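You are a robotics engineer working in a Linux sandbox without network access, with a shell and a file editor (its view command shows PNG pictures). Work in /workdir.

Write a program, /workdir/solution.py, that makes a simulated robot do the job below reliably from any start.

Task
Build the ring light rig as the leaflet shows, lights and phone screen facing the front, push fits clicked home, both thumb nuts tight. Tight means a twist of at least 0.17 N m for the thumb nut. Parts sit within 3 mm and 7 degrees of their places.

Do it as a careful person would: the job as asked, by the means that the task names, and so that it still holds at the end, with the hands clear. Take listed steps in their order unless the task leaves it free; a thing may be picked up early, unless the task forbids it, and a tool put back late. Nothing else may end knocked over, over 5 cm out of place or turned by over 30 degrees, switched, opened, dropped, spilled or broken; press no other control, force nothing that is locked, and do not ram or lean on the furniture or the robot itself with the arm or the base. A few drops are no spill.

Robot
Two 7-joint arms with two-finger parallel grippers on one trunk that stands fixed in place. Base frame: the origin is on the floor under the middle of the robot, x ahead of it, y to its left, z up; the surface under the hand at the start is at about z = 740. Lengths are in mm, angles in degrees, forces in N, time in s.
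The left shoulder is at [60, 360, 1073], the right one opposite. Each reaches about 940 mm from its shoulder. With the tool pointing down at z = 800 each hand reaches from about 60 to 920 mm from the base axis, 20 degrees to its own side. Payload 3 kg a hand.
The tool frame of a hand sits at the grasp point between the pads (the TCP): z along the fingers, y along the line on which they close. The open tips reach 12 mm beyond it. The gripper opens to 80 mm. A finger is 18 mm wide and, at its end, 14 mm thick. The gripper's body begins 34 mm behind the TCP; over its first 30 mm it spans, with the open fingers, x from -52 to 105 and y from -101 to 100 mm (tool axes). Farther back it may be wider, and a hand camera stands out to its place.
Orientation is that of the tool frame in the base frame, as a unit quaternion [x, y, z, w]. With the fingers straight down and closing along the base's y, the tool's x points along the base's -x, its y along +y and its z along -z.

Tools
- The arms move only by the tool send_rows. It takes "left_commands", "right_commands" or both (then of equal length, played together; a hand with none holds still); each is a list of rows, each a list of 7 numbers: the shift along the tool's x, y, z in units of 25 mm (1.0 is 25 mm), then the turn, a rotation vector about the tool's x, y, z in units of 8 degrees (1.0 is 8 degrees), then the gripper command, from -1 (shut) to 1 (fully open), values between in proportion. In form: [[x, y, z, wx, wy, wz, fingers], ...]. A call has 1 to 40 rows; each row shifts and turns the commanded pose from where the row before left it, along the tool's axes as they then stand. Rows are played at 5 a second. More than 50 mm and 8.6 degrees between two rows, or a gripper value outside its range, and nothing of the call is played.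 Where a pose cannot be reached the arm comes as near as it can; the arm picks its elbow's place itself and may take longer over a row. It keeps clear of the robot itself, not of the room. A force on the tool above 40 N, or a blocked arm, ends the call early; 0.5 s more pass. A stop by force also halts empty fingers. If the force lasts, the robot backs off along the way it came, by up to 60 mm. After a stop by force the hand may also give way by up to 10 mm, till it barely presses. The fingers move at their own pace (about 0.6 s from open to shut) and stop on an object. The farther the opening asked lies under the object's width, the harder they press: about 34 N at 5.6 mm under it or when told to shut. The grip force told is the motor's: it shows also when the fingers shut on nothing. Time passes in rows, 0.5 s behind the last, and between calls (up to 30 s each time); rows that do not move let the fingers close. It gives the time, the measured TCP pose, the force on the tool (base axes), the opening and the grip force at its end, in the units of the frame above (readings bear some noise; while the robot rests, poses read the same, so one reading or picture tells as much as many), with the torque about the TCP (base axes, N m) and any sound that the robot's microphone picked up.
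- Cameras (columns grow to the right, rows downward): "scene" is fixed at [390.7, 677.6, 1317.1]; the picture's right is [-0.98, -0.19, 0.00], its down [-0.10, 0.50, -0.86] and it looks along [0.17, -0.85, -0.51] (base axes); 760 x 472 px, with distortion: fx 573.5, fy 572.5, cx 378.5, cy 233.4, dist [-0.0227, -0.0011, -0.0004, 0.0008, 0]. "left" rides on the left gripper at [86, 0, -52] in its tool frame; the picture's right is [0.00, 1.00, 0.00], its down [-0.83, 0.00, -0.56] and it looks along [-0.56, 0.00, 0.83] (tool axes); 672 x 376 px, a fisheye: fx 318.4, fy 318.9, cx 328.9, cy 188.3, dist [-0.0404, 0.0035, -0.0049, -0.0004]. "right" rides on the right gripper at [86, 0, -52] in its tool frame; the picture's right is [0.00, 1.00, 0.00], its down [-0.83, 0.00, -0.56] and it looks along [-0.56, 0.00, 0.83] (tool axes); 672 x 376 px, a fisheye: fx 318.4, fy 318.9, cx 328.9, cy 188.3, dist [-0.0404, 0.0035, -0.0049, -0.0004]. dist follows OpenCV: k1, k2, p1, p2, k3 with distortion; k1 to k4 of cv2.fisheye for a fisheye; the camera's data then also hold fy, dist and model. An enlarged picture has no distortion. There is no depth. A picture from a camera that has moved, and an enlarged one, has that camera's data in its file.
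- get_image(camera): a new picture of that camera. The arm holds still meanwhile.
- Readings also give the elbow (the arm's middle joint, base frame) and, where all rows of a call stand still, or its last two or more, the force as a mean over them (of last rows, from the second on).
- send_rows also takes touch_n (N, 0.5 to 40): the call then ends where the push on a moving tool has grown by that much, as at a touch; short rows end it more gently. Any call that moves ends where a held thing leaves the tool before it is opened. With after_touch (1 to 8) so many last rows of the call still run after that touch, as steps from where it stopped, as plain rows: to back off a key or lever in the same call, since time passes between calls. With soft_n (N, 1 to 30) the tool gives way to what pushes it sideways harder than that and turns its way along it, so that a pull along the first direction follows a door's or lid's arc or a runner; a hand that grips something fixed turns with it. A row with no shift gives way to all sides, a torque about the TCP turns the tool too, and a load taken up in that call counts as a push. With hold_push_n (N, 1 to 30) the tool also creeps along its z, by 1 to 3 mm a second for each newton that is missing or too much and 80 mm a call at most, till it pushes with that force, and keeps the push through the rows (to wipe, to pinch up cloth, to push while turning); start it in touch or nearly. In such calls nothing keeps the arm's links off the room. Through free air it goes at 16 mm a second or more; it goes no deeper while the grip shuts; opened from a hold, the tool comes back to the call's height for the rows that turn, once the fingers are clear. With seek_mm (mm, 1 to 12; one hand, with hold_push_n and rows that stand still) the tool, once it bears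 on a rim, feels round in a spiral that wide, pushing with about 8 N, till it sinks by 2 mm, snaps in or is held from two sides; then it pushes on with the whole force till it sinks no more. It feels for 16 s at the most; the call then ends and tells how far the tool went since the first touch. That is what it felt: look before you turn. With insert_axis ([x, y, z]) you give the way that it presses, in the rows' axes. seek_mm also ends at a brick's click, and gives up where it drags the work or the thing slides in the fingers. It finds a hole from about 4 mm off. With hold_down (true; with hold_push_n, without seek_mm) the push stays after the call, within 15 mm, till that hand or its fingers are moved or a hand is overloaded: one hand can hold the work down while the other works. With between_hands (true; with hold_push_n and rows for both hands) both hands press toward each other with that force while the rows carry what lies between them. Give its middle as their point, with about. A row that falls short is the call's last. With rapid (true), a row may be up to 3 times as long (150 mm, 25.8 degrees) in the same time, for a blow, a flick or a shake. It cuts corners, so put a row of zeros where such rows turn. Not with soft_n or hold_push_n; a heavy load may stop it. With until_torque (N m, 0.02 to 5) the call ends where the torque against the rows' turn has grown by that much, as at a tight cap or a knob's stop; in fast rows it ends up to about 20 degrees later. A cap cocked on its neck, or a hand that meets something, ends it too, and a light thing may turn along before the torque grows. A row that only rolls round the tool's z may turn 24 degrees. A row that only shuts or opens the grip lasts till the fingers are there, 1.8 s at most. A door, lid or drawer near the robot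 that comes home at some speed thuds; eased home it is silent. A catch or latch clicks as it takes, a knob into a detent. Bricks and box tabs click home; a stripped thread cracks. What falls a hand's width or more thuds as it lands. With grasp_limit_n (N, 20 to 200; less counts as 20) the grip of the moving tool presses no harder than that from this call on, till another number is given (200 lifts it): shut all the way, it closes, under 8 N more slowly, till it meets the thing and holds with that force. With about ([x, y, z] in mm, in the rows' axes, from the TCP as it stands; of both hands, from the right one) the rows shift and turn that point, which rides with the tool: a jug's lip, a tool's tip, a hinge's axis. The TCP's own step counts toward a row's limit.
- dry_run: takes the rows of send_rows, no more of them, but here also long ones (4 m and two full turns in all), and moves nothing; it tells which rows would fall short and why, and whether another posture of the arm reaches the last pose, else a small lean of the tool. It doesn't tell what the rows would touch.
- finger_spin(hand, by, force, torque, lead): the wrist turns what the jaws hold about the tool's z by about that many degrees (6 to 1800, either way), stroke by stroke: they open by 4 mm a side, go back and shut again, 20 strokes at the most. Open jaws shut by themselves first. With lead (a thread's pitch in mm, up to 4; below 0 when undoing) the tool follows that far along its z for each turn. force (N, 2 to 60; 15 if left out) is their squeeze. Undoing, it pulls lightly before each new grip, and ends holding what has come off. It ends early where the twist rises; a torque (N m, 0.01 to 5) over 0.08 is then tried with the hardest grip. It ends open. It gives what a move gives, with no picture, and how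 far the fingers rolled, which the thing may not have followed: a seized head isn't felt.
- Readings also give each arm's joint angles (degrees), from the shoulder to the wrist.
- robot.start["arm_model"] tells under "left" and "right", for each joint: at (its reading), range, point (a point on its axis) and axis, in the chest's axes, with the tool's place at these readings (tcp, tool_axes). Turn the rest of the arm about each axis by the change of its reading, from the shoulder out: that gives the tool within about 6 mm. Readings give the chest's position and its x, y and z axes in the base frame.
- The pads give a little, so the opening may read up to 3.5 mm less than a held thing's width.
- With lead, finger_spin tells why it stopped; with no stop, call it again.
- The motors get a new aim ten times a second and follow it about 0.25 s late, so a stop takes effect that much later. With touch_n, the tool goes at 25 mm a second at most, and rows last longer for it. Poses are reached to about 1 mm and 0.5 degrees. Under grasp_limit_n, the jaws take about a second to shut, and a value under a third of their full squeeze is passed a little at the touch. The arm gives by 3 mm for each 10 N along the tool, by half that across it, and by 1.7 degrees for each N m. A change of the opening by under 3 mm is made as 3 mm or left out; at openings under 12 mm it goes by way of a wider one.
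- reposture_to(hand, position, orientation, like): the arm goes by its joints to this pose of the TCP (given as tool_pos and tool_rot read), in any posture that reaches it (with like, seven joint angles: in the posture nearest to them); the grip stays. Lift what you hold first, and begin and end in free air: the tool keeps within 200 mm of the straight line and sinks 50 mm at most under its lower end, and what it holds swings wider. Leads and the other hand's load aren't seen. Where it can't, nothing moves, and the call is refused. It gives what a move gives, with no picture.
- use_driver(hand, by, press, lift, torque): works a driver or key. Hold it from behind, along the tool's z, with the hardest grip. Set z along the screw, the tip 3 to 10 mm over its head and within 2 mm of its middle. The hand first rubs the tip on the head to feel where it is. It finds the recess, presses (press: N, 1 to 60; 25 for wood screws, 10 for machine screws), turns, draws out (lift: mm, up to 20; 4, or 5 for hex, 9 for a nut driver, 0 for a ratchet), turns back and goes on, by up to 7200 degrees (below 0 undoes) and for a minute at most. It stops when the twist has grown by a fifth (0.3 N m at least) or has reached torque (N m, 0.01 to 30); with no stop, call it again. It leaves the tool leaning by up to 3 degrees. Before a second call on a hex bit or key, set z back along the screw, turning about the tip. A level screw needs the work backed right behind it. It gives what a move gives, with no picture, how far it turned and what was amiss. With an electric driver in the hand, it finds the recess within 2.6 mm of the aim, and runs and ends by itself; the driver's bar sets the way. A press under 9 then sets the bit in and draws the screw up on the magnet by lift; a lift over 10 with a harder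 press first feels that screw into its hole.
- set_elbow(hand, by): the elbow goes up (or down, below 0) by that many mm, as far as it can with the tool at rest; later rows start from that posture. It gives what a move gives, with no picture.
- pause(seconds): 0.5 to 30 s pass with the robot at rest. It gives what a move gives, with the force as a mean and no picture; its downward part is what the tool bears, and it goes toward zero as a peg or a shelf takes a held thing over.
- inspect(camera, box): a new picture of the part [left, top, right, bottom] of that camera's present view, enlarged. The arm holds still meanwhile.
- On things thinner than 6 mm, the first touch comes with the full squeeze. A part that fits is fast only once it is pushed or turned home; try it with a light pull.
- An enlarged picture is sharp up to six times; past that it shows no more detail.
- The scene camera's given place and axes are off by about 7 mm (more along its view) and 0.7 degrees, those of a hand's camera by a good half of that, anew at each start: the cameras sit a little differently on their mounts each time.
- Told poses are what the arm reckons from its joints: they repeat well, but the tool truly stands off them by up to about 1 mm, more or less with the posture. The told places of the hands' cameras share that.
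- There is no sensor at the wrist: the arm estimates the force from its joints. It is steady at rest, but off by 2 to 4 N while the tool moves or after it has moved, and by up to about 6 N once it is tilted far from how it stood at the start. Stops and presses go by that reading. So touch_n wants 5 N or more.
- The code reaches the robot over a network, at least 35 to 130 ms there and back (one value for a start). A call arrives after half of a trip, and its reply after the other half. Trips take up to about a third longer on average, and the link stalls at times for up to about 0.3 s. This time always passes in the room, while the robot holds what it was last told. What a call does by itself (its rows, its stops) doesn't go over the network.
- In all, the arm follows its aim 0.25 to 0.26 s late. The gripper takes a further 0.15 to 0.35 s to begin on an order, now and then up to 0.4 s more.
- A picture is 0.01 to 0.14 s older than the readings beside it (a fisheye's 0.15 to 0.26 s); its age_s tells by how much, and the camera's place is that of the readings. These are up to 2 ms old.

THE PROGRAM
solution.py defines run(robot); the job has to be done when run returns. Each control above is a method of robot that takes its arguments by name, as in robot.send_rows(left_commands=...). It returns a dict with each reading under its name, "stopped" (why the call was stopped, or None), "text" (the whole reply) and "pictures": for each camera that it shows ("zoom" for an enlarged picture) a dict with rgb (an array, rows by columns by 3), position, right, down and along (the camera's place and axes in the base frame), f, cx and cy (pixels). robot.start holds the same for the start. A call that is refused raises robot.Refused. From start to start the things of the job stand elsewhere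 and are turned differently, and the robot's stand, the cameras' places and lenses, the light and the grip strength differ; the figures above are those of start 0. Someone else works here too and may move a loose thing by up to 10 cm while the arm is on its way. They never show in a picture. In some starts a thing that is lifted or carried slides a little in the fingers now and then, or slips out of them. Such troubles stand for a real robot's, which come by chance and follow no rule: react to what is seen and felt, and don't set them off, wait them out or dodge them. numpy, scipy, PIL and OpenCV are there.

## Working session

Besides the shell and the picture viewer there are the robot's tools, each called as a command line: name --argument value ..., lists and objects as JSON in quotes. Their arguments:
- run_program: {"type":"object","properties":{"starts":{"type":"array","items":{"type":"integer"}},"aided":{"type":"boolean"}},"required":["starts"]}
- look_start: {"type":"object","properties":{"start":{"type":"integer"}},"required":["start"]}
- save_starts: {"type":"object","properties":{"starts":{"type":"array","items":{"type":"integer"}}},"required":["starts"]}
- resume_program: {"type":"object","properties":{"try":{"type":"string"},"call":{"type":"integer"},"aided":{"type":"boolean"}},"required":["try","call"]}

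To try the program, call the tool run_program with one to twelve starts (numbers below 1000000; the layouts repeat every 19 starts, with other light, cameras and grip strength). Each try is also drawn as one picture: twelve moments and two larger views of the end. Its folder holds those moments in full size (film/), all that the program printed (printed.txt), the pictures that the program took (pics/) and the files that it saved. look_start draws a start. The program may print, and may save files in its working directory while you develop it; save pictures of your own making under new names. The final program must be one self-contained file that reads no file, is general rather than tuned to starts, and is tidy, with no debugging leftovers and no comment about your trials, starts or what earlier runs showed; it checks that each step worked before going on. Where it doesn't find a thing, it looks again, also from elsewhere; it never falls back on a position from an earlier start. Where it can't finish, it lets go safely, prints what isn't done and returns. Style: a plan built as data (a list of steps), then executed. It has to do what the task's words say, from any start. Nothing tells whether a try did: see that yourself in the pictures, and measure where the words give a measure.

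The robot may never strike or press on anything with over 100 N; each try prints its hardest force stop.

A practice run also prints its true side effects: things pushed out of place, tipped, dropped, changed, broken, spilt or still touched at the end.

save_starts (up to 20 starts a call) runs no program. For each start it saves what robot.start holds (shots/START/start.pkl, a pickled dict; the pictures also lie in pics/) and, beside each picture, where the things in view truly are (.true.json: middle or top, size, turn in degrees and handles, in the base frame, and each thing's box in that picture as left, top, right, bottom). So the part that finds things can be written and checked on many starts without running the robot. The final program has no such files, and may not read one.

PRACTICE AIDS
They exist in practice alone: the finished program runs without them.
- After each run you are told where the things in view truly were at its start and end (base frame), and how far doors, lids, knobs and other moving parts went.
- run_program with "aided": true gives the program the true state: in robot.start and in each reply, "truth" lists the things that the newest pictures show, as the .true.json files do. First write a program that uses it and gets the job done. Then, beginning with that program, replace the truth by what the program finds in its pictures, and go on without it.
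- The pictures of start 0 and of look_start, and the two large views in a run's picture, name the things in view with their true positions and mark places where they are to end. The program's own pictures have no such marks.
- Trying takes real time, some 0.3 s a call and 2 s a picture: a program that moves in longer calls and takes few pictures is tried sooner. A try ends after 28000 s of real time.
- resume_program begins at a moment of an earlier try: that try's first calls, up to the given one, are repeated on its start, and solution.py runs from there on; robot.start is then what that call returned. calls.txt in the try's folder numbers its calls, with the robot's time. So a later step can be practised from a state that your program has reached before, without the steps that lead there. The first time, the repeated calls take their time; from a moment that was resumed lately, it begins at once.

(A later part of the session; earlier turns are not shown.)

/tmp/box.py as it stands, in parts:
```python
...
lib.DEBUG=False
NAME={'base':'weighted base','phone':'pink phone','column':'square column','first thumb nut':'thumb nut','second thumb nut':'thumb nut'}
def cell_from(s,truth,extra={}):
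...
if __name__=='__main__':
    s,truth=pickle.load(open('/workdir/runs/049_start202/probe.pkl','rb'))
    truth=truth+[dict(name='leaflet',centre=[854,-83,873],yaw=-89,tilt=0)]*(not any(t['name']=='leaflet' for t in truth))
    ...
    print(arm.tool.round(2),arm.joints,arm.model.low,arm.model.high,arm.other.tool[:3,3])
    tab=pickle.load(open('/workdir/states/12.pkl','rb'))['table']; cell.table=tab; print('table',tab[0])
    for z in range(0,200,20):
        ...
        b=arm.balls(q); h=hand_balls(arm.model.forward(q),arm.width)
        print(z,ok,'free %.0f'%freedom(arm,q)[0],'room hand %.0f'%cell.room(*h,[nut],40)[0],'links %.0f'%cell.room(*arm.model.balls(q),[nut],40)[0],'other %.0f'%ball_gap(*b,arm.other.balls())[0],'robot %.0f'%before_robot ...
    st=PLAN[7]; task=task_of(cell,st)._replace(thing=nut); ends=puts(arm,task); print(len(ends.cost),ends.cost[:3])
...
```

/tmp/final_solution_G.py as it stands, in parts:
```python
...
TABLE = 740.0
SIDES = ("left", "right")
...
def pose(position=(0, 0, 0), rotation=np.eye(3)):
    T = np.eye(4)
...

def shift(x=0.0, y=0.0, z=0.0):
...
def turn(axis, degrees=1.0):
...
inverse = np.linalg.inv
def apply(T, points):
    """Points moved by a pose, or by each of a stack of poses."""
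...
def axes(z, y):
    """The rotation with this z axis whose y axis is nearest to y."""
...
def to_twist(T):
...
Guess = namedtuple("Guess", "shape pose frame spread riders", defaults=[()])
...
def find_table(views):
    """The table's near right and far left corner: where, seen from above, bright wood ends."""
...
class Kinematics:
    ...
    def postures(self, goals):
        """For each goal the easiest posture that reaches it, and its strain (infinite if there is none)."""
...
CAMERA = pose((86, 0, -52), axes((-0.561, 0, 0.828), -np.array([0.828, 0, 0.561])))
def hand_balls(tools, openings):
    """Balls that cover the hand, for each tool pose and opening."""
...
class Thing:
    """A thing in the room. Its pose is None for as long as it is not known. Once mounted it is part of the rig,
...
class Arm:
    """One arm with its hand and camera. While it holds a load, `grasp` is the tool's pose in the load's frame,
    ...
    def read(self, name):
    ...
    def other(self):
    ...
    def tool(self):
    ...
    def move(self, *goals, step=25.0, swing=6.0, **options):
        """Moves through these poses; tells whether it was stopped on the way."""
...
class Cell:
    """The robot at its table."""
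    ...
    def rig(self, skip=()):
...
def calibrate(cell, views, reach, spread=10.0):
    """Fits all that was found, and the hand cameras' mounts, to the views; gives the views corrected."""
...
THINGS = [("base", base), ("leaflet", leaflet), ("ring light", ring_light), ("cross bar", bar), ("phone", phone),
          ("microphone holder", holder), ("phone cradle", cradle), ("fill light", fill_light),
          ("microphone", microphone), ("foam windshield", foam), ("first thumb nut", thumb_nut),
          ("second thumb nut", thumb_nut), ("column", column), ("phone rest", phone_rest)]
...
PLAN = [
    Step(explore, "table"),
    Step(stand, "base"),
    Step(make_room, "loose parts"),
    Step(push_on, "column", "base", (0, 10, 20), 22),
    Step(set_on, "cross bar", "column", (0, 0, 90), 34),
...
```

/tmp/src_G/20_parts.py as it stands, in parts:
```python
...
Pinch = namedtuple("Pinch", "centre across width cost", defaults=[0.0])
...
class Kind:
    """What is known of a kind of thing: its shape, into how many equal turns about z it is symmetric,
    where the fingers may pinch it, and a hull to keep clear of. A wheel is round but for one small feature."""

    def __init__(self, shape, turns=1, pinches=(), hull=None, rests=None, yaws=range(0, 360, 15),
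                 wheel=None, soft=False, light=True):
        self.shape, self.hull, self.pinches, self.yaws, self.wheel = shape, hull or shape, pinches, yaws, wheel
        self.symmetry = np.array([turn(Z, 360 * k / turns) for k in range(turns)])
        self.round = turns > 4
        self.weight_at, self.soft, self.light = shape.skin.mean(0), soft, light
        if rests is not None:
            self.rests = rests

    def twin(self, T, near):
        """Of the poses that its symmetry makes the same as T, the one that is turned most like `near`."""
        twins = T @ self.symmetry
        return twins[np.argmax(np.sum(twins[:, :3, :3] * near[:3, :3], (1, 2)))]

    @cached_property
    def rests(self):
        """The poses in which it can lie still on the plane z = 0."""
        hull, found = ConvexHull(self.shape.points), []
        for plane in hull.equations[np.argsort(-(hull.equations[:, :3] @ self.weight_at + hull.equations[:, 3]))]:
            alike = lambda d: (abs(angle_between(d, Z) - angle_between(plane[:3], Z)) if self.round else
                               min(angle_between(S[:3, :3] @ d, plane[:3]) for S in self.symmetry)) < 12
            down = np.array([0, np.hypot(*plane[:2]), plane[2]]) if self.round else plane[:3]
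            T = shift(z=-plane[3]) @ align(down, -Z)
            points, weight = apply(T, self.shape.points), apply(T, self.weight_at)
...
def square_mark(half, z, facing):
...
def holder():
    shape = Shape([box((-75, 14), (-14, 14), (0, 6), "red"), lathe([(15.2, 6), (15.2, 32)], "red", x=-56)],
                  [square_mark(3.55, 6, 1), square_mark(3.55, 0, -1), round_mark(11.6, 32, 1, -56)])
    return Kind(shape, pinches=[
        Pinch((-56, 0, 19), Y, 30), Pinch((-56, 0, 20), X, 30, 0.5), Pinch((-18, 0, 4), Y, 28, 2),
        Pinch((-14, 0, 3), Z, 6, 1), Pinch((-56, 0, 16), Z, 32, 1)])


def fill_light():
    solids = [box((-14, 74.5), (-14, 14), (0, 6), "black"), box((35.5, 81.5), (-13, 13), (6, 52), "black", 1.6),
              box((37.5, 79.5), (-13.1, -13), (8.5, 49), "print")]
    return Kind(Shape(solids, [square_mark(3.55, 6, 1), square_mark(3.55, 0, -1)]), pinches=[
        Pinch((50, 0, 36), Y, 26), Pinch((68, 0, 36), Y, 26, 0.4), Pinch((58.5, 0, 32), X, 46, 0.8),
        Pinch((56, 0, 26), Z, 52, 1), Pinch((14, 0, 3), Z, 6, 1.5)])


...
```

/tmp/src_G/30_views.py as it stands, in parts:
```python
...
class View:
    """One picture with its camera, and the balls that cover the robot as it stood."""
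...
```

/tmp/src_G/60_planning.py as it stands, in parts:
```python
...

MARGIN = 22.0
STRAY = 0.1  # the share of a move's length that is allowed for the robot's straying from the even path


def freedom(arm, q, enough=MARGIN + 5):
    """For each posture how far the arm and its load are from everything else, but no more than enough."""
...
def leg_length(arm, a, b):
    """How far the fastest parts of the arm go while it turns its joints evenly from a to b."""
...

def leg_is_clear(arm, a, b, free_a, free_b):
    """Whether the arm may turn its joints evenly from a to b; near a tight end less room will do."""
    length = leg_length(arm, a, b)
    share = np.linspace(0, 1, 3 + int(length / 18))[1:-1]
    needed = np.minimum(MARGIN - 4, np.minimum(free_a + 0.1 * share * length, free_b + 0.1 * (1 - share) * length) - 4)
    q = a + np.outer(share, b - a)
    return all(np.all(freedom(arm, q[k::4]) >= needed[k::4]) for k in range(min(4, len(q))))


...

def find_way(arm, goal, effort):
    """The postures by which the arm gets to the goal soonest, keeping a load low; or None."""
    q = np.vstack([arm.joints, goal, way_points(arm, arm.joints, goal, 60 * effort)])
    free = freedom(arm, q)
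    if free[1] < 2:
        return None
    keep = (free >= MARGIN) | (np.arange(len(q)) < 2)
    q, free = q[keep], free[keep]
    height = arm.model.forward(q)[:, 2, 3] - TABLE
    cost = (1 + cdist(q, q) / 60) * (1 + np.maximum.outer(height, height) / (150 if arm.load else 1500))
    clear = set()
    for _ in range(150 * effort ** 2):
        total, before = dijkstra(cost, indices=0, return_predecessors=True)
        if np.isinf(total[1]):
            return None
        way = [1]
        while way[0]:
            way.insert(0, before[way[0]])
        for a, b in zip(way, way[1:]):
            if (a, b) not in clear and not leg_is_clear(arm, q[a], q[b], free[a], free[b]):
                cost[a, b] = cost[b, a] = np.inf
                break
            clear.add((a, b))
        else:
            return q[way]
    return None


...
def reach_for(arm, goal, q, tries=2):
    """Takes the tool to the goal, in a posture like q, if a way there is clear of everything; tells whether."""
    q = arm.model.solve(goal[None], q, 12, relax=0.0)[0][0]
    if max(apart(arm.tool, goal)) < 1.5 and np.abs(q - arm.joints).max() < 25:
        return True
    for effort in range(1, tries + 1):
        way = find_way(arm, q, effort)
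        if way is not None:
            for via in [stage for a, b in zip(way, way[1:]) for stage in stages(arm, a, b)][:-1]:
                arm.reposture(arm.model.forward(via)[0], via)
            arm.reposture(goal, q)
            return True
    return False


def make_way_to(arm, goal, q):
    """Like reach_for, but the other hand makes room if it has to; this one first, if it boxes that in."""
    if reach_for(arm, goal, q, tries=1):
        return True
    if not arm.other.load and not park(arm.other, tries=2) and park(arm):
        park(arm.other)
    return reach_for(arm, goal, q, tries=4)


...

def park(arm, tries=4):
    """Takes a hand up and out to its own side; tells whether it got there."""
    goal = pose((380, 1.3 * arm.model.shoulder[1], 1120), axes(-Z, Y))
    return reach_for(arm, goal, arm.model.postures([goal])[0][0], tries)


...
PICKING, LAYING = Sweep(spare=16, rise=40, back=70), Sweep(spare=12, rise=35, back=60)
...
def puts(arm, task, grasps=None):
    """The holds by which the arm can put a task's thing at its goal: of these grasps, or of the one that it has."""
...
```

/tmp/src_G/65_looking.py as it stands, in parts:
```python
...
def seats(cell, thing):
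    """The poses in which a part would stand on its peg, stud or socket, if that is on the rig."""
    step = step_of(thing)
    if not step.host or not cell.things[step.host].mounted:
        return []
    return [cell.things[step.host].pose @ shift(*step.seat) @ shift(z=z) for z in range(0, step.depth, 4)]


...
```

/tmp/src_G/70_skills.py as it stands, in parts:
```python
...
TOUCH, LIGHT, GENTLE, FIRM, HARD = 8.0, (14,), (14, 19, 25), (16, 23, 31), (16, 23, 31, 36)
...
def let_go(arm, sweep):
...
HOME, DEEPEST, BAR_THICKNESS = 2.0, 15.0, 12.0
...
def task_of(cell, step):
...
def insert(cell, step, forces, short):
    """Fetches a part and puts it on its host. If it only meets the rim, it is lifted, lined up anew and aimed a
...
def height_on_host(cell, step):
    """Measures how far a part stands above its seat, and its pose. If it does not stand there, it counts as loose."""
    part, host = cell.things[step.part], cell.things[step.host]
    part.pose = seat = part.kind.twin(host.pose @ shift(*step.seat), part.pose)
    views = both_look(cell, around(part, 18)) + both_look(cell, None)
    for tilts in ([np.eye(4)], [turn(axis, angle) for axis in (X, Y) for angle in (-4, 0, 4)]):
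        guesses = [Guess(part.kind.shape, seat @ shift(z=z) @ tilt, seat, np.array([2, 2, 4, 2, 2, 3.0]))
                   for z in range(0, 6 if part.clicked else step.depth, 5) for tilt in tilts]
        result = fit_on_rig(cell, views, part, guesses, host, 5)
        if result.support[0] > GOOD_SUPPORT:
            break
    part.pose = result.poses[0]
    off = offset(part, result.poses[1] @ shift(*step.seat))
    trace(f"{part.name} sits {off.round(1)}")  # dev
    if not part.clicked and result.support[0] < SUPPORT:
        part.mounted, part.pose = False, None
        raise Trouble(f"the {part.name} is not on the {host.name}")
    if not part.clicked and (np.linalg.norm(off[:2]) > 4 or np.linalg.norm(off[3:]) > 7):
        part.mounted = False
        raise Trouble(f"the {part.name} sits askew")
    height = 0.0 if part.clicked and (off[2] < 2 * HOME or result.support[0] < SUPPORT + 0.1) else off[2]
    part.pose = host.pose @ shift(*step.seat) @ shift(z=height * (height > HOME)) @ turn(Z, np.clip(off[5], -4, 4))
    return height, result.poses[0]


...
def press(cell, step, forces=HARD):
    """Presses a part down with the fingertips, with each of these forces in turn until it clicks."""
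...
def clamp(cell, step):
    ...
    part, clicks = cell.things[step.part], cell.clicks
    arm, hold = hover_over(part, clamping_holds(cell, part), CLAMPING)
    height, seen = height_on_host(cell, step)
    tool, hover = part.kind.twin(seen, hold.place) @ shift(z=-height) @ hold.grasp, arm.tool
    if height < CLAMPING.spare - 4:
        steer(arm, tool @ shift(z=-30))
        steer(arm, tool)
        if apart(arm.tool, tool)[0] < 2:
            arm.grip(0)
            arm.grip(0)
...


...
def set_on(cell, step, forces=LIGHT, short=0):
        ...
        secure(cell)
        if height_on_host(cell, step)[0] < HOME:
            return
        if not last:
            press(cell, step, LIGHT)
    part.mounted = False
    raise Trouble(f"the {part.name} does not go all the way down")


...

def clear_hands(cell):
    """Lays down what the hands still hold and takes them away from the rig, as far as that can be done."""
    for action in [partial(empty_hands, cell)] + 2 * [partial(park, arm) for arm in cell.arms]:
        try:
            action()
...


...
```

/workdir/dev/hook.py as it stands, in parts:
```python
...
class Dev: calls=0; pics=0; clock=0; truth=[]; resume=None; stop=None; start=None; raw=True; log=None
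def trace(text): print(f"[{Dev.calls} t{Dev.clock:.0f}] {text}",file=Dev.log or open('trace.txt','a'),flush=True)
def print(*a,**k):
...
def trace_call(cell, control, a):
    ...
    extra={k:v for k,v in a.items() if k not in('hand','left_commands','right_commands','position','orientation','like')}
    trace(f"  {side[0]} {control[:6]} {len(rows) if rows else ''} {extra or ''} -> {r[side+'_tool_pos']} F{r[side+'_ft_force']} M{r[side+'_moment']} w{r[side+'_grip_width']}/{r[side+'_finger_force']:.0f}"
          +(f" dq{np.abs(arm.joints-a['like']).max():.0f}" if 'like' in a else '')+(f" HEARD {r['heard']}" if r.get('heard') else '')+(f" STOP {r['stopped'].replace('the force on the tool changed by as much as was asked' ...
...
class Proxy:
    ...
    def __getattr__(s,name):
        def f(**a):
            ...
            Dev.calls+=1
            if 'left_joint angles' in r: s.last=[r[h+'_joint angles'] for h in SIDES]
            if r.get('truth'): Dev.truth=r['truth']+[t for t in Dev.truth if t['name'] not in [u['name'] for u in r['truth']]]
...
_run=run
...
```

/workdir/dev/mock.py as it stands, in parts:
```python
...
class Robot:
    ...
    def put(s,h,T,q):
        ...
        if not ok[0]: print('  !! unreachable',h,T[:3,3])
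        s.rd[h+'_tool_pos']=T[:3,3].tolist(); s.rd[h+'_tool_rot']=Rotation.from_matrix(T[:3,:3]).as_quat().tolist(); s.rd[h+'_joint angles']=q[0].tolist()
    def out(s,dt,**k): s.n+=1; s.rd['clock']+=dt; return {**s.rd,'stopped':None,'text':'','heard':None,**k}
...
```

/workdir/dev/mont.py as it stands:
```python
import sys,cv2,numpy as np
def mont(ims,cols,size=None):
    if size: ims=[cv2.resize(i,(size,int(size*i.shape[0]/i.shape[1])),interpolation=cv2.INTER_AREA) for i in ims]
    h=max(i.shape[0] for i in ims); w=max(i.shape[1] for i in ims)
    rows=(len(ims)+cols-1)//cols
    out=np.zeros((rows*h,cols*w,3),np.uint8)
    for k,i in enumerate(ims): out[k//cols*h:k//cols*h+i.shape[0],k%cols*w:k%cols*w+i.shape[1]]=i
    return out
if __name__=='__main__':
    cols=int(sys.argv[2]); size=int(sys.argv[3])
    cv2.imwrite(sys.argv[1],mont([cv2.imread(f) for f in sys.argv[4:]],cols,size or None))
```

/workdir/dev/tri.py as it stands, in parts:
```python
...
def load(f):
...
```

View /tmp/o.png

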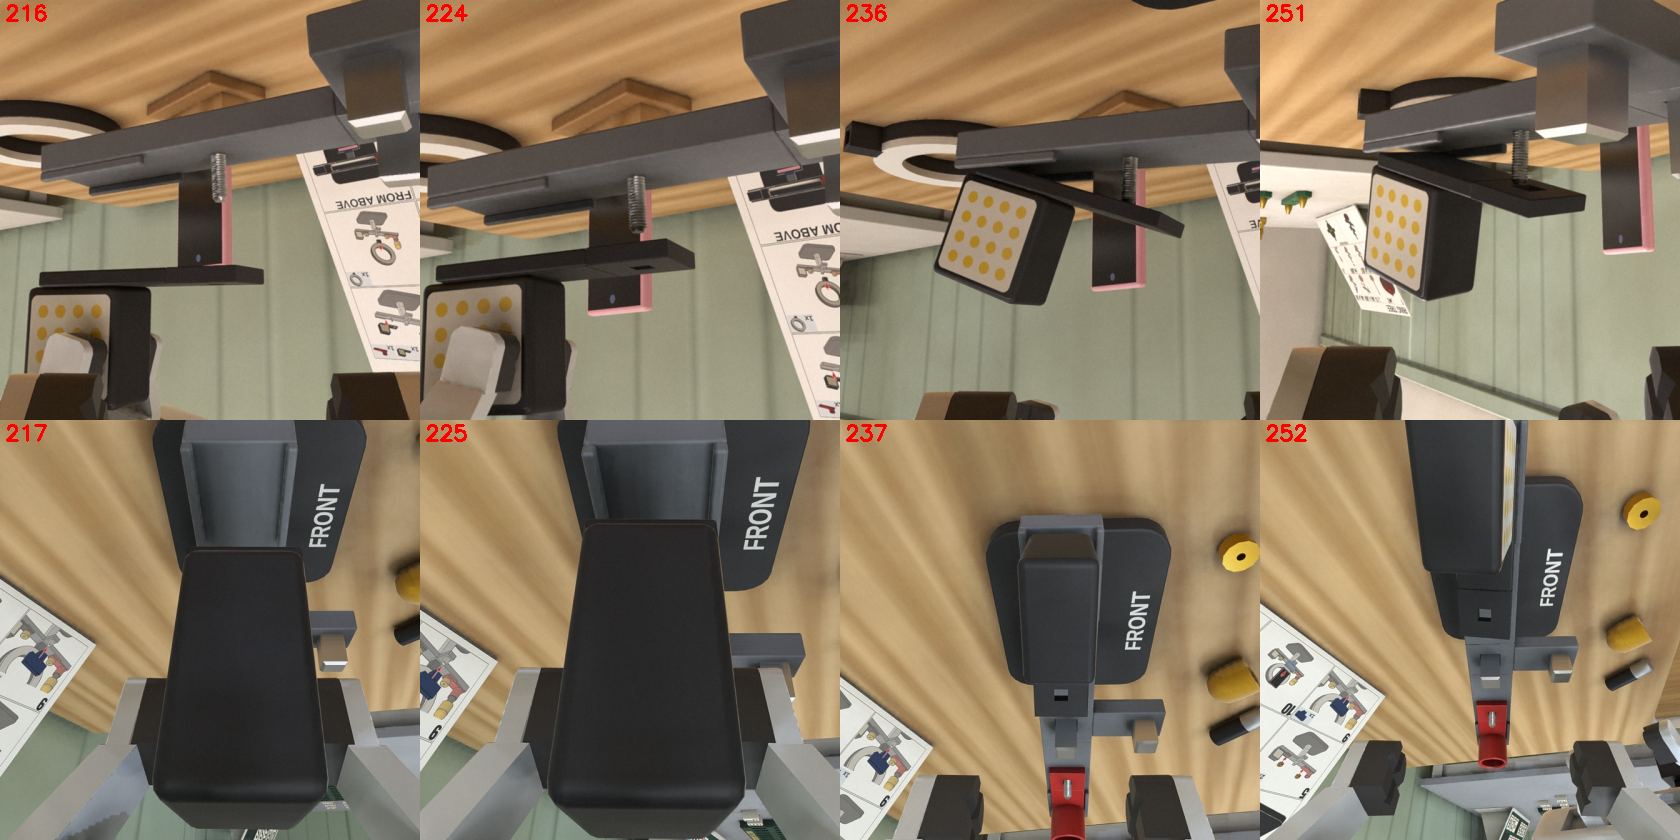

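```bash
cd /workdir; python3 - <<'E'
import re
def sub(f,a,b):
    s=open(f).read(); assert s.count(a)==1,(f,a,s.count(a)); open(f,'w').write(s.replace(a,b))
# leaning plates
sub('src/20_parts.py','''    where the fingers may pinch it, and a hull to keep clear of. A wheel is round but for one small feature."""
''','''    where the fingers may pinch it, and a hull to keep clear of. A wheel is round but for one small feature.
    A plate that goes on a stud has its far end at x = `overhang`."""
''')
sub('src/20_parts.py','''wheel=None, soft=False, light=True):''','''wheel=None, soft=False, light=True, overhang=0.0):''')
sub('src/20_parts.py','''        self.weight_at, self.soft, self.light = shape.skin.mean(0), soft, light
''','''        self.weight_at, self.soft, self.light, self.overhang = shape.skin.mean(0), soft, light, overhang
''')
sub('src/20_parts.py','''    @cached_property
    def rests(self):''','''    def caught(self, seat):
        """The poses in which a plate leans if it is caught on its stud, and only its far end is down."""
        far, angles = self.overhang, (8, 12, 15) if self.overhang else ()
        return [seat @ shift(x=far) @ turn(Y, np.copysign(angle, far)) @ shift(x=-far) for angle in angles]

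    @cached_property
    def rests(self):''')
sub('src/20_parts.py','''    return Kind(shape, pinches=[
        Pinch((-56, 0, 19), Y, 30)''','''    return Kind(shape, overhang=-75, pinches=[
        Pinch((-56, 0, 19), Y, 30)''')
sub('src/20_parts.py','''square_mark(3.55, 0, -1)]), pinches=[
        Pinch((50, 0, 36), Y, 26)''','''square_mark(3.55, 0, -1)]), overhang=74.5, pinches=[
        Pinch((50, 0, 36), Y, 26)''')
sub('src/65_looking.py','''    """The poses in which a part would stand on its peg, stud or socket, if that is on the rig."""''','''    """The poses in which a part would stand or lean on its peg, stud or socket, if that is on the rig."""''')
sub('src/65_looking.py','''    return [cell.things[step.host].pose @ shift(*step.seat) @ shift(z=z) for z in range(0, step.depth, 4)]
''','''    seat = cell.things[step.host].pose @ shift(*step.seat)
    return [seat @ shift(z=z) for z in range(0, step.depth, 4)] + thing.kind.caught(seat)
''')
sub('src/70_skills.py','''        guesses = [Guess(part.kind.shape, seat @ shift(z=z) @ tilt, seat, np.array([2, 2, 4, 2, 2, 3.0]))
                   for z in range(0, 6 if part.clicked else step.depth, 5) for tilt in tilts]
''','''        poses = [seat @ shift(z=z) @ tilt for z in range(0, 6 if part.clicked else step.depth, 5) for tilt in tilts]
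        guesses = [Guess(part.kind.shape, T, seat, np.array([2, 2, 4, 2, 2, 3.0]))
                   for T in poses + part.kind.caught(seat)]
''')
sub('src/70_skills.py','''        if height_on_host(cell, step)[0] < HOME:
            return
        if not last:
            press(cell, step, LIGHT)
    part.mounted = False
''','''        height, seen = height_on_host(cell, step)
        if height < HOME:
            return
        if not last:
            press(cell, step, LIGHT)
    part.mounted, part.pose = False, seen
''')
# tight spots
sub('src/60_planning.py','''def leg_is_clear(arm, a, b, free_a, free_b):''','''def leg_is_clear(arm, a, b, free_a, free_b, margin):''')
sub('src/60_planning.py','''    needed = np.minimum(MARGIN - 4, np.minimum(free_a + 0.1 * share * length, free_b + 0.1 * (1 - share) * length) - 4)
''','''    needed = np.minimum(margin, np.minimum(free_a + 0.1 * share * length, free_b + 0.1 * (1 - share) * length)) - 4
''')
sub('src/60_planning.py','''def find_way(arm, goal, effort):
    """The postures by which the arm gets to the goal soonest, keeping a load low; or None."""''','''def find_way(arm, goal, effort, margin):
    """The postures by which the arm gets to the goal soonest, keeping this margin and a load low; or None."""''')
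sub('src/60_planning.py','''    keep = (free >= MARGIN) | (np.arange(len(q)) < 2)''','''    keep = (free >= margin) | (np.arange(len(q)) < 2)''')
sub('src/60_planning.py','''leg_is_clear(arm, q[a], q[b], free[a], free[b]):''','''leg_is_clear(arm, q[a], q[b], free[a], free[b], margin):''')
sub('src/60_planning.py','''    for effort in range(1, tries + 1):
        way = find_way(arm, q, effort)
''','''    for effort, margin in SEARCHES[:tries]:
        way = find_way(arm, q, effort, margin)
''')
sub('src/60_planning.py','''MARGIN = 22.0
''','''MARGIN = 22.0
SEARCHES = [(1, MARGIN), (2, MARGIN), (3, MARGIN), (4, MARGIN), (3, 16.0), (3, 11.0)]  # effort and margin, in turn
''')
sub('src/60_planning.py','''    return reach_for(arm, goal, q, tries=4)
''','''    if reach_for(arm, goal, q, tries=3):
        return True
    if not arm.other.load:
        park(arm.other, aside=700)
    return reach_for(arm, goal, q, tries=len(SEARCHES))
''')
sub('src/60_planning.py','''def park(arm, tries=4):
    """Takes a hand up and out to its own side; tells whether it got there."""
    goal = pose((380, 1.3 * arm.model.shoulder[1], 1120), axes(-Z, Y))
''','''def park(arm, tries=len(SEARCHES), aside=470):
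    """Takes a hand up and out to its own side; tells whether it got there."""
    goal = pose((380, np.copysign(aside, arm.model.shoulder[1]), 1120), axes(-Z, Y))
''')
sub('src/70_skills.py','''def clear_hands(cell):
    """Lays down what the hands still hold and takes them away from the rig, as far as that can be done."""
    for action in [partial(empty_hands, cell)] + 2 * [partial(park, arm) for arm in cell.arms]:
''','''def unload(arm):
    """The last resort of a hand that cannot lay its load aside: it lowers it until it meets something, and lets go."""
    if arm.load:
        height = apply(arm.load.pose, arm.load.kind.shape.points)[:, 2].min() - TABLE
        arm.move(shift(z=-height - 10) @ arm.tool, step=3, touch_n=TOUCH)
        let_go(arm, LAYING)


def clear_hands(cell):
    """Lays down what the hands still hold and takes them away from the rig, as far as that can be done."""
    actions = [partial(empty_hands, cell)] + [partial(act, arm) for act in (unload, park, park) for arm in cell.arms]
    for action in actions:
''')
E
cat > /tmp/box2.py <<'E'
import sys; sys.path.insert(0,'/tmp')
from box import *
s,truth=pickle.load(open('/workdir/runs/049_start202/probe.pkl','rb'))
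truth=truth+[dict(name='leaflet',centre=[854,-83,873],yaw=-89,tilt=0)]*(not any(t['name']=='leaflet' for t in truth))
def setup():
    cell=cell_from(s,truth)
    for st in PLAN[3:7]:
        p=cell.things[st.part]; p.pose=p.kind.twin(cell.things[st.host].pose@shift(*st.seat),p.pose)
    arm=cell.arms[SIDES.index('left')]; nut=min((cell.things[n] for n in ('first thumb nut','second thumb nut')),key=lambda t:-t.pose[2,3])
    arm.load,arm.grasp,arm.held_width=nut,inverse(nut.pose)@arm.tool,arm.width
    cell.table=pickle.load(open('/workdir/states/12.pkl','rb'))['table']
    def rep(self,goal,q,h=3):
        path=np.linspace(self.joints,q,12); print('  ',self.side,goal[:3,3].round(),'len %.0f'%leg_length(self,self.joints,q),'free %.0f'%freedom(self,path).min())
        cell.reading=dict(cell.reading,**{self.side+'_joint angles':q.tolist(),self.side+'_tool_pos':goal[:3,3].tolist(),self.side+'_tool_rot':Rotation.from_matrix(goal[:3,:3]).as_quat().tolist()})
    Arm.reposture=rep
    task=task_of(cell,PLAN[7])._replace(thing=nut); ends=puts(arm,task)
    best=np.argmin(ends.cost+np.linalg.norm(ends.q-arm.joints,axis=1)/200); goal=shift(z=task.sweep.rise)@ends.place[best]@arm.grasp
    return cell,arm,goal,ends.q[best]
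cell,arm,goal,q=setup(); t0=time.time(); print('make_way',make_way_to(arm,goal,q),round(time.time()-t0))
cell,arm,goal,q=setup(); t0=time.time(); print('margins only',reach_for(arm,goal,q,6),round(time.time()-t0))
for a in cell.arms:
    g=pose((380,np.copysign(700,a.model.shoulder[1]),1120),axes(-Z,Y)); print(a.side,a.model.postures([g]))
E
timeout 300 python3 /tmp/box2.py
```

```text
   right [ 380. -470. 1120.] len 3 free 27
   left [ 368. -250.  868.] len 70 free 16
   left [ 330. -166.  979.] len 222 free 17
   left [ 460. -130.  957.] len 195 free 26
   left [ 460. -130.  932.] len 25 free 15
make_way True 1
   left [ 368. -250.  868.] len 70 free 16
   left [ 336. -248.  924.] len 124 free 13
   left [ 403. -193.  954.] len 115 free 17
   left [ 460. -130.  982.] len 116 free 19
   left [ 460. -130.  932.] len 50 free 15
margins only True 5
left (array([[-34.77, -16.19, -10.96, 128.61,  -3.29,  67.33, -44.03]]), array([0.02]))
right (array([[-34.78, -16.2 , -10.96, 128.62,  -3.29,  67.35, -44.05]]), array([0.02]))
```

```bash
cd /workdir; cat >> /tmp/box2.py <<'E'
print('-----')
import io,contextlib
for k in range(8):
    res=[]
    for mode in ('old','new'):
        with contextlib.redirect_stdout(io.StringIO()) as out:
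            cell,arm,goal,q=setup(); r=np.random.default_rng(k); cell.rng=r
            d=shift(*r.normal(0,5,2),3)
            for st in PLAN[3:7]: cell.things[st.part].pose=d@cell.things[st.part].pose
            goal=d@goal
            t0=time.time()
            ok=reach_for(arm,goal,q,4) if mode=='old' else make_way_to(arm,goal,q)
        res.append((mode,ok,round(time.time()-t0),'700' in out.getvalue(),min([int(l.split()[-1]) for l in out.getvalue().splitlines()] or [0])))
    print(k,res,flush=True)
E
timeout 280 python3 /tmp/box2.py | sed -n '/-----/,$p'
```

```text
-----
0 [('old', False, 3, False, 0), ('new', True, 2, False, 15)]
1 [('old', False, 3, False, 0), ('new', True, 1, False, 15)]
2 [('old', False, 3, False, 0), ('new', True, 4, False, 14)]
3 [('old', False, 4, False, 0), ('new', True, 3, False, 5)]
4 [('old', False, 4, False, 0), ('new', True, 2, False, 15)]
5 [('old', False, 4, False, 0), ('new', True, 2, False, 11)]
6 [('old', True, 3, False, 15), ('new', True, 3, False, 15)]
7 [('old', False, 4, False, 0), ('new', True, 2, False, 15)]
```

```bash
cd /workdir; cat > /tmp/p194.py <<'E'


def _probe(robot):
    cell = Cell(robot, {name: Thing(name, kind()) for name, kind in THINGS})
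    cell.moving = True
    truth = list(robot.r.start.get("truth", []))
    for t in truth: trace(str({k: t[k] for k in ('name', 'centre', 'yaw', 'tilt')}))
    pickle.dump(({k: v for k, v in robot.r.start.items() if k not in ('pictures', 'truth', 'text')}, Dev.start, truth), open('probe.pkl', 'wb'))


def run(robot): _probe(Proxy(robot))
E
python3 dev/build.py dev extra=/tmp/p194.py; sed -n 24,48p runs/048_start194/calls.txt | tr '\n' ';'; ls runs | tail -5
```

```text
2670 lines
24 66.7 s reposture_to;25 67.8 s pause;26 67.9 s get_image;27 70.3 s reposture_to;28 72.4 s reposture_to;29 73.5 s pause;30 73.6 s get_image;31 77.8 s reposture_to;32 78.9 s pause;33 79.0 s get_image;34 111.7 s reposture_to;35 114.4 s reposture_to;36 115.8 s send_rows;37 116.9 s pause;38 117.0 s inspect;39 120.7 s send_rows;40 121.9 s send_rows;41 123.5 s send_rows;42 125.7 s reposture_to;43 127.2 s send_rows;44 129.9 s send_rows;45 131.3 s send_rows;46 132.8 s send_rows;47 133.9 s pause;48 134.0 s inspect;048_start202
048_start204
048_start207
048_start208
049_start202
```

```bash
cd /workdir; python3 - <<'E'
s=open('/tmp/box2.py').read().split("cell,arm,goal,q=setup(); t0")[0]
exec(s)
fw=find_way
def fw2(arm,goal,effort,margin):
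    w=fw(arm,goal,effort,margin); print('     find',arm.side,effort,margin,w is not None); return w
import lib; lib.find_way=fw2
for k in (0,1,3):
    cell,arm,goal,q=setup(); r=np.random.default_rng(k); cell.rng=r
    d=shift(*r.normal(0,5,2),3)
    for st in PLAN[3:7]: cell.things[st.part].pose=d@cell.things[st.part].pose
    print(k,arm.other.tool[:3,3],arm.other.joints)
    print(make_way_to(arm,d@goal,q),arm.other.joints)
E
```

```text
0 [ 381.  -467.6 1119.6] [-15.3 -40.2  -2.7 148.3  -1.8  71.8 -16.7]
     find left 1 22.0 False
     find right 1 22.0 True
   right [ 380. -470. 1120.] len 3 free 27
     find left 1 22.0 False
     find left 2 22.0 True
   left [ 368. -250.  868.] len 70 free 16
   left [ 360. -196.  952.] len 113 free 19
   left [ 339. -127. 1017.] len 112 free 27
   left [ 461. -131.  935.] len 254 free 15
True [-16.14 -40.11  -2.37 148.16  -1.6   71.94 -17.45]
1 [ 381.  -467.6 1119.6] [-15.3 -40.2  -2.7 148.3  -1.8  71.8 -16.7]
     find left 1 22.0 False
     find right 1 22.0 True
   right [ 380. -470. 1120.] len 3 free 27
     find left 1 22.0 True
   left [ 368. -250.  868.] len 70 free 18
   left [ 340. -187. 1023.] len 242 free 19
   left [ 462. -126.  960.] len 189 free 27
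   left [ 462. -126.  935.] len 25 free 15
True [-16.14 -40.11  -2.37 148.16  -1.6   71.94 -17.45]
3 [ 381.  -467.6 1119.6] [-15.3 -40.2  -2.7 148.3  -1.8  71.8 -16.7]
     find left 1 22.0 False
     find right 1 22.0 True
   right [ 380. -470. 1120.] len 3 free 27
     find left 1 22.0 False
     find left 2 22.0 False
     find left 3 22.0 True
   left [ 407. -268.  845.] len 103 free 5
   left [ 438. -288.  895.] len 92 free 17
   left [ 489. -142. 1002.] len 230 free 20
   left [ 471. -143.  935.] len 70 free 15
True [-16.14 -40.11  -2.37 148.16  -1.6   71.94 -17.45]
```

resume_program --try "048_start194" --call 206 --aided true

```text
start 194: the program crashed; ended at 345 s after 0 calls; force stops 0; side effects: none; picture: runs/050_start194/film.png
truly, at the start (base frame, mm): weighted base middle [790.0, -125.0, 761.0], turned -53.0 degrees; cross bar middle [862.0, 161.0, 756.0], turned 66.0 degrees; microphone holder middle [686.0, 77.0, 756.0], turned -5.0 degrees; fill light middle [646.0, 215.0, 766.0], turned -107.0 degrees; pink phone middle [892.0, -324.0, 823.0], turned -77.0 degrees; square column middle [726.0, -287.0, 802.0], turned -80.0 degrees; thumb nut middle [577.0, -108.0, 748.0], turned -80.0 degrees; thumb nut middle [627.0, -257.0, 748.0], turned 15.0 degrees; microphone middle [568.0, 155.0, 751.0], turned 36.0 degrees; foam windshield middle [582.0, 48.0, 758.0], turned -155.0 degrees; ring light middle [837.0, -510.0, 752.0], turned -80.0 degrees; phone cradle middle [563.0, -478.0, 753.0], turned -108.0 degrees; phone rest middle [892.0, -324.0, 755.0], turned -77.0 degrees
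truly, at the end (base frame, mm): weighted base middle [712.0, -81.0, 761.0], turned -105.0 degrees; cross bar middle [698.0, -77.0, 866.0], turned -106.0 degrees; microphone holder middle [748.0, 12.0, 884.0], turned -106.0 degrees; fill light middle [694.0, -186.0, 893.0], turned -107.0 degrees; pink phone middle [892.0, -324.0, 823.0], turned -77.0 degrees; square column middle [722.0, -83.0, 822.0], turned -106.0 degrees; thumb nut middle [577.0, -108.0, 748.0], turned -80.0 degrees; thumb nut middle [627.0, -257.0, 748.0], turned 15.0 degrees; microphone middle [568.0, 155.0, 751.0], turned 36.0 degrees; foam windshield middle [582.0, 48.0, 758.0], turned -155.0 degrees; ring light middle [837.0, -510.0, 752.0], turned -80.0 degrees; phone cradle middle [563.0, -478.0, 753.0], turned -108.0 degrees; phone rest middle [892.0, -324.0, 755.0], turned -77.0 degrees; leaflet middle [1087.0, -94.0, 873.0], turned -85.0 degrees
Traceback (most recent call last):
  File "solution.py", line 2670, in run
    def run(robot): _probe(Proxy(robot))
                           ~~~~~^^^^^^^
  File "solution.py", line 2646, in __init__
    Dev.start['pictures']={h:{k:v for k,v in s.start['pictures'][h].items() if k!='rgb'} for h in SIDES}
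                                             ~~~~~~~~~~~~~~~~~~~^^^
KeyError: 'left'
```

save_starts --starts '[194]'

```text
shots/194: start.pkl, pics/000_scene.true.json, pics/000_right.true.json, pics/000_left.true.json
```

```bash
cd /workdir; cat > /tmp/mk194.py <<'E'
import sys; sys.path.insert(0,'/tmp')
from box import *
start=pickle.load(open('/workdir/shots/194/start.pkl','rb'))
raw="weighted base 790 -125 761 -53 0;cross bar 862 161 756 66 0;microphone holder 686 77 756 -5 0;fill light 646 215 766 -107 0;pink phone 892 -324 823 -77 0;square column 726 -287 802 -80 0;thumb nut 577 -108 748 -80 0;thumb nut 627 -257 748 15 0;microphone 568 155 751 36 90;foam windshield 582 48 758 -155 90;ring light 837 -510 752 -80 90;phone cradle 563 -478 753 -108 90;phone rest 892 -324 755 -77 0;leaflet 1087 -94 873 -85 0"
truth=[]
for r in raw.split(';'):
    w=r.split(); truth.append(dict(name=' '.join(w[:-5]),centre=list(map(float,w[-5:-2])),yaw=float(w[-2]),tilt=float(w[-1])))
cell=cell_from(start,truth)
def view(k,arm=None):
    f=glob.glob(f'/workdir/runs/048_start194/pics/{k:03}_*.png')[0]; j=json.load(open(f[:-3]+'json')); j['rgb']=cv2.imread(f)[...,::-1]
    side=arm or ('left' if 'left' in f else 'right'); a=cell.arms[SIDES.index(side)]
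    v=View(j,side,a.mount,None,a.wood); c,r=hand_balls(v.camera@inverse(CAMERA),80) if not arm else (np.zeros((1,1,3)),np.ones(1)); v.balls=(c[0],r); return v
views=[view(k) for k in (5,10,15,19,24)]
for arm in cell.arms: arm.wood=np.mean([v.wood for v in views if v.side==arm.side],0)
cell.table=find_table(views)
for t in cell.things.values():
    if t.pose is not None and t.kind.pinches and t.name!='phone':
        t.pose=shift(z=TABLE-apply(t.pose,t.kind.shape.points)[:,2].min())@t.pose
views=calibrate(cell,views,10); calibrate(cell,views,4)
calibrate(cell,[view(k) for k in (29,33,38,42) if glob.glob(f'/workdir/runs/048_start194/pics/{k:03}_*.png')],8,spread=2.0)
print([to_twist(a.mount) for a in cell.arms],cell.table,{n:apply(t.pose,t.kind.shape.middle).round().tolist() for n,t in cell.things.items()})
b=cell.things['base']; b.pose=shift(712,-81,TABLE)@turn(Z,-105.5); b.mounted=b.captive=True
for st in PLAN[3:7]:
    p=cell.things[st.part]; p.pose=cell.things[st.host].pose@shift(*st.seat); p.mounted=True; print(st.part,apply(p.pose,p.kind.shape.middle))
cell.things['column'].clicked=True
S={k:v for k,v in start.items() if k not in('truth','text')}; S['pictures']={h:{k:v for k,v in start['pictures'][h].items() if k!='rgb'} for h in SIDES}
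pickle.dump(dict(things={n:{k:v for k,v in t.__dict__.items() if k!='kind'} for n,t in cell.things.items()},table=cell.table,explored=True,calls=206,pics=0,start=S,reading={},step=6,
  arms=[dict(mount=a.mount,wood=a.wood,opening=o,grasp=None,held_width=0.0,sure=True,load=None) for a,o in zip(cell.arms,(80.0,80.0))]),open('/tmp/s194.pkl','wb'))
E
ls runs/048_start194/pics | grep png | sed -n 1,16p | tr '\n' ' '; sed -n 21,48p src/30_views.py; timeout 200 python3 /tmp/mk194.py
cat > /tmp/p194.py <<'E'


def run(robot):
    Dev.resume['reading'] = {k: v for k, v in robot.start.items() if k not in ('pictures', 'truth', 'text')}
    for a, h in zip(Dev.resume['arms'], SIDES): a['opening'] = float(robot.start[h + '_grip_width'])
    _run(Proxy(robot))
E
python3 dev/build.py dev resume=/tmp/s194.pkl stop=6 extra=/tmp/p194.py
```

```text
000_left.png 000_right.png 000_scene.png 005_right.png 010_left.png 015_left.png 019_right.png 024_right.png 029_left.png 033_left.png 038_right.png 042_right.png 048_zoom.png 060_zoom.png 066_zoom.png 076_zoom.png class View:
    """One picture with its camera, and the balls that cover the robot as it stood."""

    def __init__(self, picture, side, correction, balls, wood=None):
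        self.side, self.balls = side, balls
        self.camera = pose(picture["position"], axes(picture["along"], np.asarray(picture["down"], float))) @ correction
        self.focal = np.array([picture["f"], picture.get("fy", picture["f"])], float)
        self.centre = np.array([picture["cx"], picture["cy"]], float)
        self.fisheye = picture.get("model") == "fisheye"
        self.lens = np.asarray(picture.get("dist", ()), float)
        self.image = cv2.GaussianBlur(np.ascontiguousarray(picture["rgb"], np.float32), (0, 0), 0.8)
        self.size = np.array(self.image.shape[1::-1])
        self.wood = table_colour(self) if wood is None else wood

    def moved(self, twist):
        other = copy.copy(self)
        other.camera = self.camera @ from_twist(twist)
        return other

    @property
    def eye(self):
        return self.camera[:3, 3]

    @cached_property
    def hues(self):
        return hue_map(self)

    def bend(self, angle):Traceback (most recent call last):
  File "/tmp/mk194.py", line 13, in <module>
    views=[view(k) for k in (5,10,15,19,24)]
           ~~~~^^^
  File "/tmp/mk194.py", line 12, in view
    v=View(j,side,a.mount,None,a.wood); c,r=hand_balls(v.camera@inverse(CAMERA),80) if not arm else (np.zeros((1,1,3)),np.ones(1)); v.balls=(c[0],r); return v
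  File "/workdir/src/30_views.py", line 33, in __init__
    self.wood = table_colour(self) if wood is None else wood
                ~~~~~~~~~~~~^^^^^^
  File "/workdir/src/35_finding.py", line 54, in table_colour
    spots = spots[view.covers(view.project(spots)) & in_sight(spots, view.eye, view.balls, [])]
                                                     ~~~~~~~~^^^^^^^^^^^^^^^^^^^^^^^^^^^^^^^^^
  File "/workdir/src/30_views.py", line 8, in in_sight
    centres, radii = balls[0] - eye, balls[1] + 2
                     ~~~~~^^^
TypeError: 'NoneType' object is not subscriptable
Traceback (most recent call last):
  File "/workdir/dev/build.py", line 12, in <module>
    b=open(opt['resume'],'rb').read(); print('resume at call',pickle.loads(b)['calls'])
      ~~~~^^^^^^^^^^^^^^^^^^^^
FileNotFoundError: [Errno 2] No such file or directory: '/tmp/s194.pkl'
```

```bash
cd /workdir; python3 - <<'E'
s=open('/tmp/mk194.py').read()
a=s.index("    v=View(j,side"); b=s.index("views=[view(k) for k in (5")
s=s[:a]+"""    cam=pose(j['position'],axes(j['along'],np.array(j['down'],float))); c,r=hand_balls(cam@inverse(CAMERA),80)
    return View(j,side,a.mount,(c[0],r),a.wood)
"""+s[b:]
open('/tmp/mk194.py','w').write(s)
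E
timeout 200 python3 /tmp/mk194.py && python3 dev/build.py dev resume=/tmp/s194.pkl stop=6 extra=/tmp/p194.py
```

```text
[array([ 0.63, -0.24,  1.28,  0.01,  0.31,  0.45]), array([ 1.27, -1.88,  4.8 ,  0.2 , -0.09, -0.01])] [[ 500. -800.]
 [1205.  500.]] {'base': [788.0, -125.0, 761.0], 'leaflet': [1087.0, -94.0, 873.0], 'ring light': [835.0, -509.0, 752.0], 'cross bar': [861.0, 162.0, 756.0], 'phone': [890.0, -324.0, 823.0], 'microphone holder': [684.0, 78.0, 756.0], 'phone cradle': [561.0, -479.0, 753.0], 'fill light': [644.0, 217.0, 766.0], 'microphone': [566.0, 156.0, 751.0], 'foam windshield': [580.0, 49.0, 760.0], 'first thumb nut': [625.0, -257.0, 748.0], 'second thumb nut': [574.0, -108.0, 748.0], 'column': [724.0, -286.0, 802.0], 'phone rest': [892.0, -324.0, 755.0]}
column [721.64 -83.67 822.  ]
cross bar [698.51 -77.26 865.5 ]
microphone holder [748.49  13.17 878.  ]
fill light [ 693.91 -183.65  888.  ]
resume at call 206
2667 lines
```

resume_program --try "048_start194" --call 206

```text
start 194: the program ran to its end; ended at 597 s after 137 calls; force stops 0; side effects: none; picture: runs/052_start194/film.png
truly, at the start (base frame, mm): weighted base middle [790.0, -125.0, 761.0], turned -53.0 degrees; cross bar middle [862.0, 161.0, 756.0], turned 66.0 degrees; microphone holder middle [686.0, 77.0, 756.0], turned -5.0 degrees; fill light middle [646.0, 215.0, 766.0], turned -107.0 degrees; pink phone middle [892.0, -324.0, 823.0], turned -77.0 degrees; square column middle [726.0, -287.0, 802.0], turned -80.0 degrees; thumb nut middle [577.0, -108.0, 748.0], turned -80.0 degrees; thumb nut middle [627.0, -257.0, 748.0], turned 15.0 degrees; microphone middle [568.0, 155.0, 751.0], turned 36.0 degrees; foam windshield middle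 [582.0, 48.0, 758.0], turned -155.0 degrees; ring light middle [837.0, -510.0, 752.0], turned -80.0 degrees; phone cradle middle [563.0, -478.0, 753.0], turned -108.0 degrees; phone rest middle [892.0, -324.0, 755.0], turned -77.0 degrees
truly, at the end (base frame, mm): weighted base middle [712.0, -81.0, 761.0], turned -105.0 degrees; cross bar middle [698.0, -77.0, 866.0], turned -106.0 degrees; microphone holder middle [748.0, 12.0, 884.0], turned -106.0 degrees; fill light middle [694.0, -186.0, 893.0], turned -107.0 degrees; pink phone middle [892.0, -324.0, 823.0], turned -77.0 degrees; square column middle [722.0, -83.0, 822.0], turned -106.0 degrees; thumb nut middle [577.0, -108.0, 748.0], turned -80.0 degrees; thumb nut middle [627.0, -257.0, 748.0], turned 15.0 degrees; microphone middle [568.0, 155.0, 751.0], turned 36.0 degrees; foam windshield middle [582.0, 48.0, 758.0], turned -155.0 degrees; ring light middle [837.0, -510.0, 752.0], turned -80.0 degrees; phone cradle middle [563.0, -478.0, 753.0], turned -108.0 degrees
fill light: the fill light sits askew
fill light: the fill light is no longer where it was
fill light: the fill light sits askew
fill light: the fill light is no longer where it was
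fill light: the fill light sits askew
fill light: the fill light is no longer where it was
fill light: the fill light sits askew
fill light: the fill light is no longer where it was
Not done: fill light, first thumb nut, second thumb nut, microphone, foam windshield, ring light, phone cradle, phone, hands clear
```

```bash
cd /workdir/runs/052_start194; grep -v "^\[.*\]   [lr] " trace.txt | cut -c1-190 | head -24; python3 - <<'E'
import cv2,numpy as np
ims=[cv2.imread(f'look{k:03}.jpg') for k in (1,2,3)]
ims=[cv2.resize(i,None,fx=min(1,1700/i.shape[1]),fy=min(1,1700/i.shape[1]),interpolation=cv2.INTER_AREA) for i in ims]
w=max(i.shape[1] for i in ims)
cv2.imwrite('/tmp/o.png',np.vstack([np.pad(i,((0,0),(0,w-i.shape[1]),(0,0))) for i in ims[:1]+ims[2:]]))
E
```

```text
[206 t0] ===== step 6 fill light (cpu 1)
[211 t347] #1 fit [0.53 0.52] [0.54 0.55]: fill light [ 693.1 -186.   893. ] ; cross bar [697.6 -76.6 866.4] 
[211 t347] fill light sits [-5.   1.6 21.3  0.5 16.9 -0.8]
[211 t347] PRINT fill light: the fill light sits askew
[211 t347] route right 0.1 grasp [50.  0. 36.] [ 0.3  0.  -1. ] w26
[215 t353] #2 locate: fill light  NONE
[216 t353] #3 search: fill light  NONE
[216 t353] PRINT fill light: the fill light is no longer where it was
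[246 t414] #4 closer: fill light [ 691.4 -184.1  897.7] 
[246 t414] spun 0 594 594 1
[246 t414] #5 survey table [ 500. -800.] mounts [array([ 0.6, -0.2,  1.3,  0. ,  0.3,  0.4]), array([ 1.3, -1.9,  4.8,  0.2, -0.1, -0. ])]
[246 t414] base [711. -80. 761.]; leaflet [1106.  -92.  873.]; ring ligh [ 835. -509.  752.]; cross bar [698. -76. 866.]; phone [ 890. -324.  823.]; microphon [748.  14. 878.]; phone cra [ 5
[250 t414] #6 fit [0.55 0.52] [0.55 0.53]: fill light [ 691.9 -186.6  892.1] ; cross bar [696.7 -77.4 865.7] 
[250 t414] fill light sits [-5.2  1.7 21.3  0.8 16.7 -1. ]
[250 t414] PRINT fill light: the fill light sits askew
[253 t428] route right 0.2 grasp [50.  0. 36.] [ 0.3  0.  -1. ] w26
[258 t433] #7 locate: fill light  NONE
[259 t433] #8 search: fill light  NONE
[259 t433] PRINT fill light: the fill light is no longer where it was
[287 t492] #9 closer: fill light [ 691.7 -183.9  897.7] 
[287 t492] spun 0 626 626 1
[287 t492] #10 survey table [ 500. -800.] mounts [array([ 0.6, -0.2,  1.3,  0. ,  0.3,  0.4]), array([ 1.3, -1.9,  4.8,  0.2, -0.1, -0. ])]
[287 t492] base [711. -81. 761.]; leaflet [1106.  -92.  873.]; ring ligh [ 835. -509.  752.]; cross bar [697. -77. 866.]; phone [ 890. -323.  823.]; microphon [747.  13. 878.]; phone cra [ 5
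[291 t492] #11 fit [0.55 0.51] [0.55 0.53]: fill light [ 692.1 -186.4  892. ] ; cross bar [696.9 -77.3 865.6] 
```

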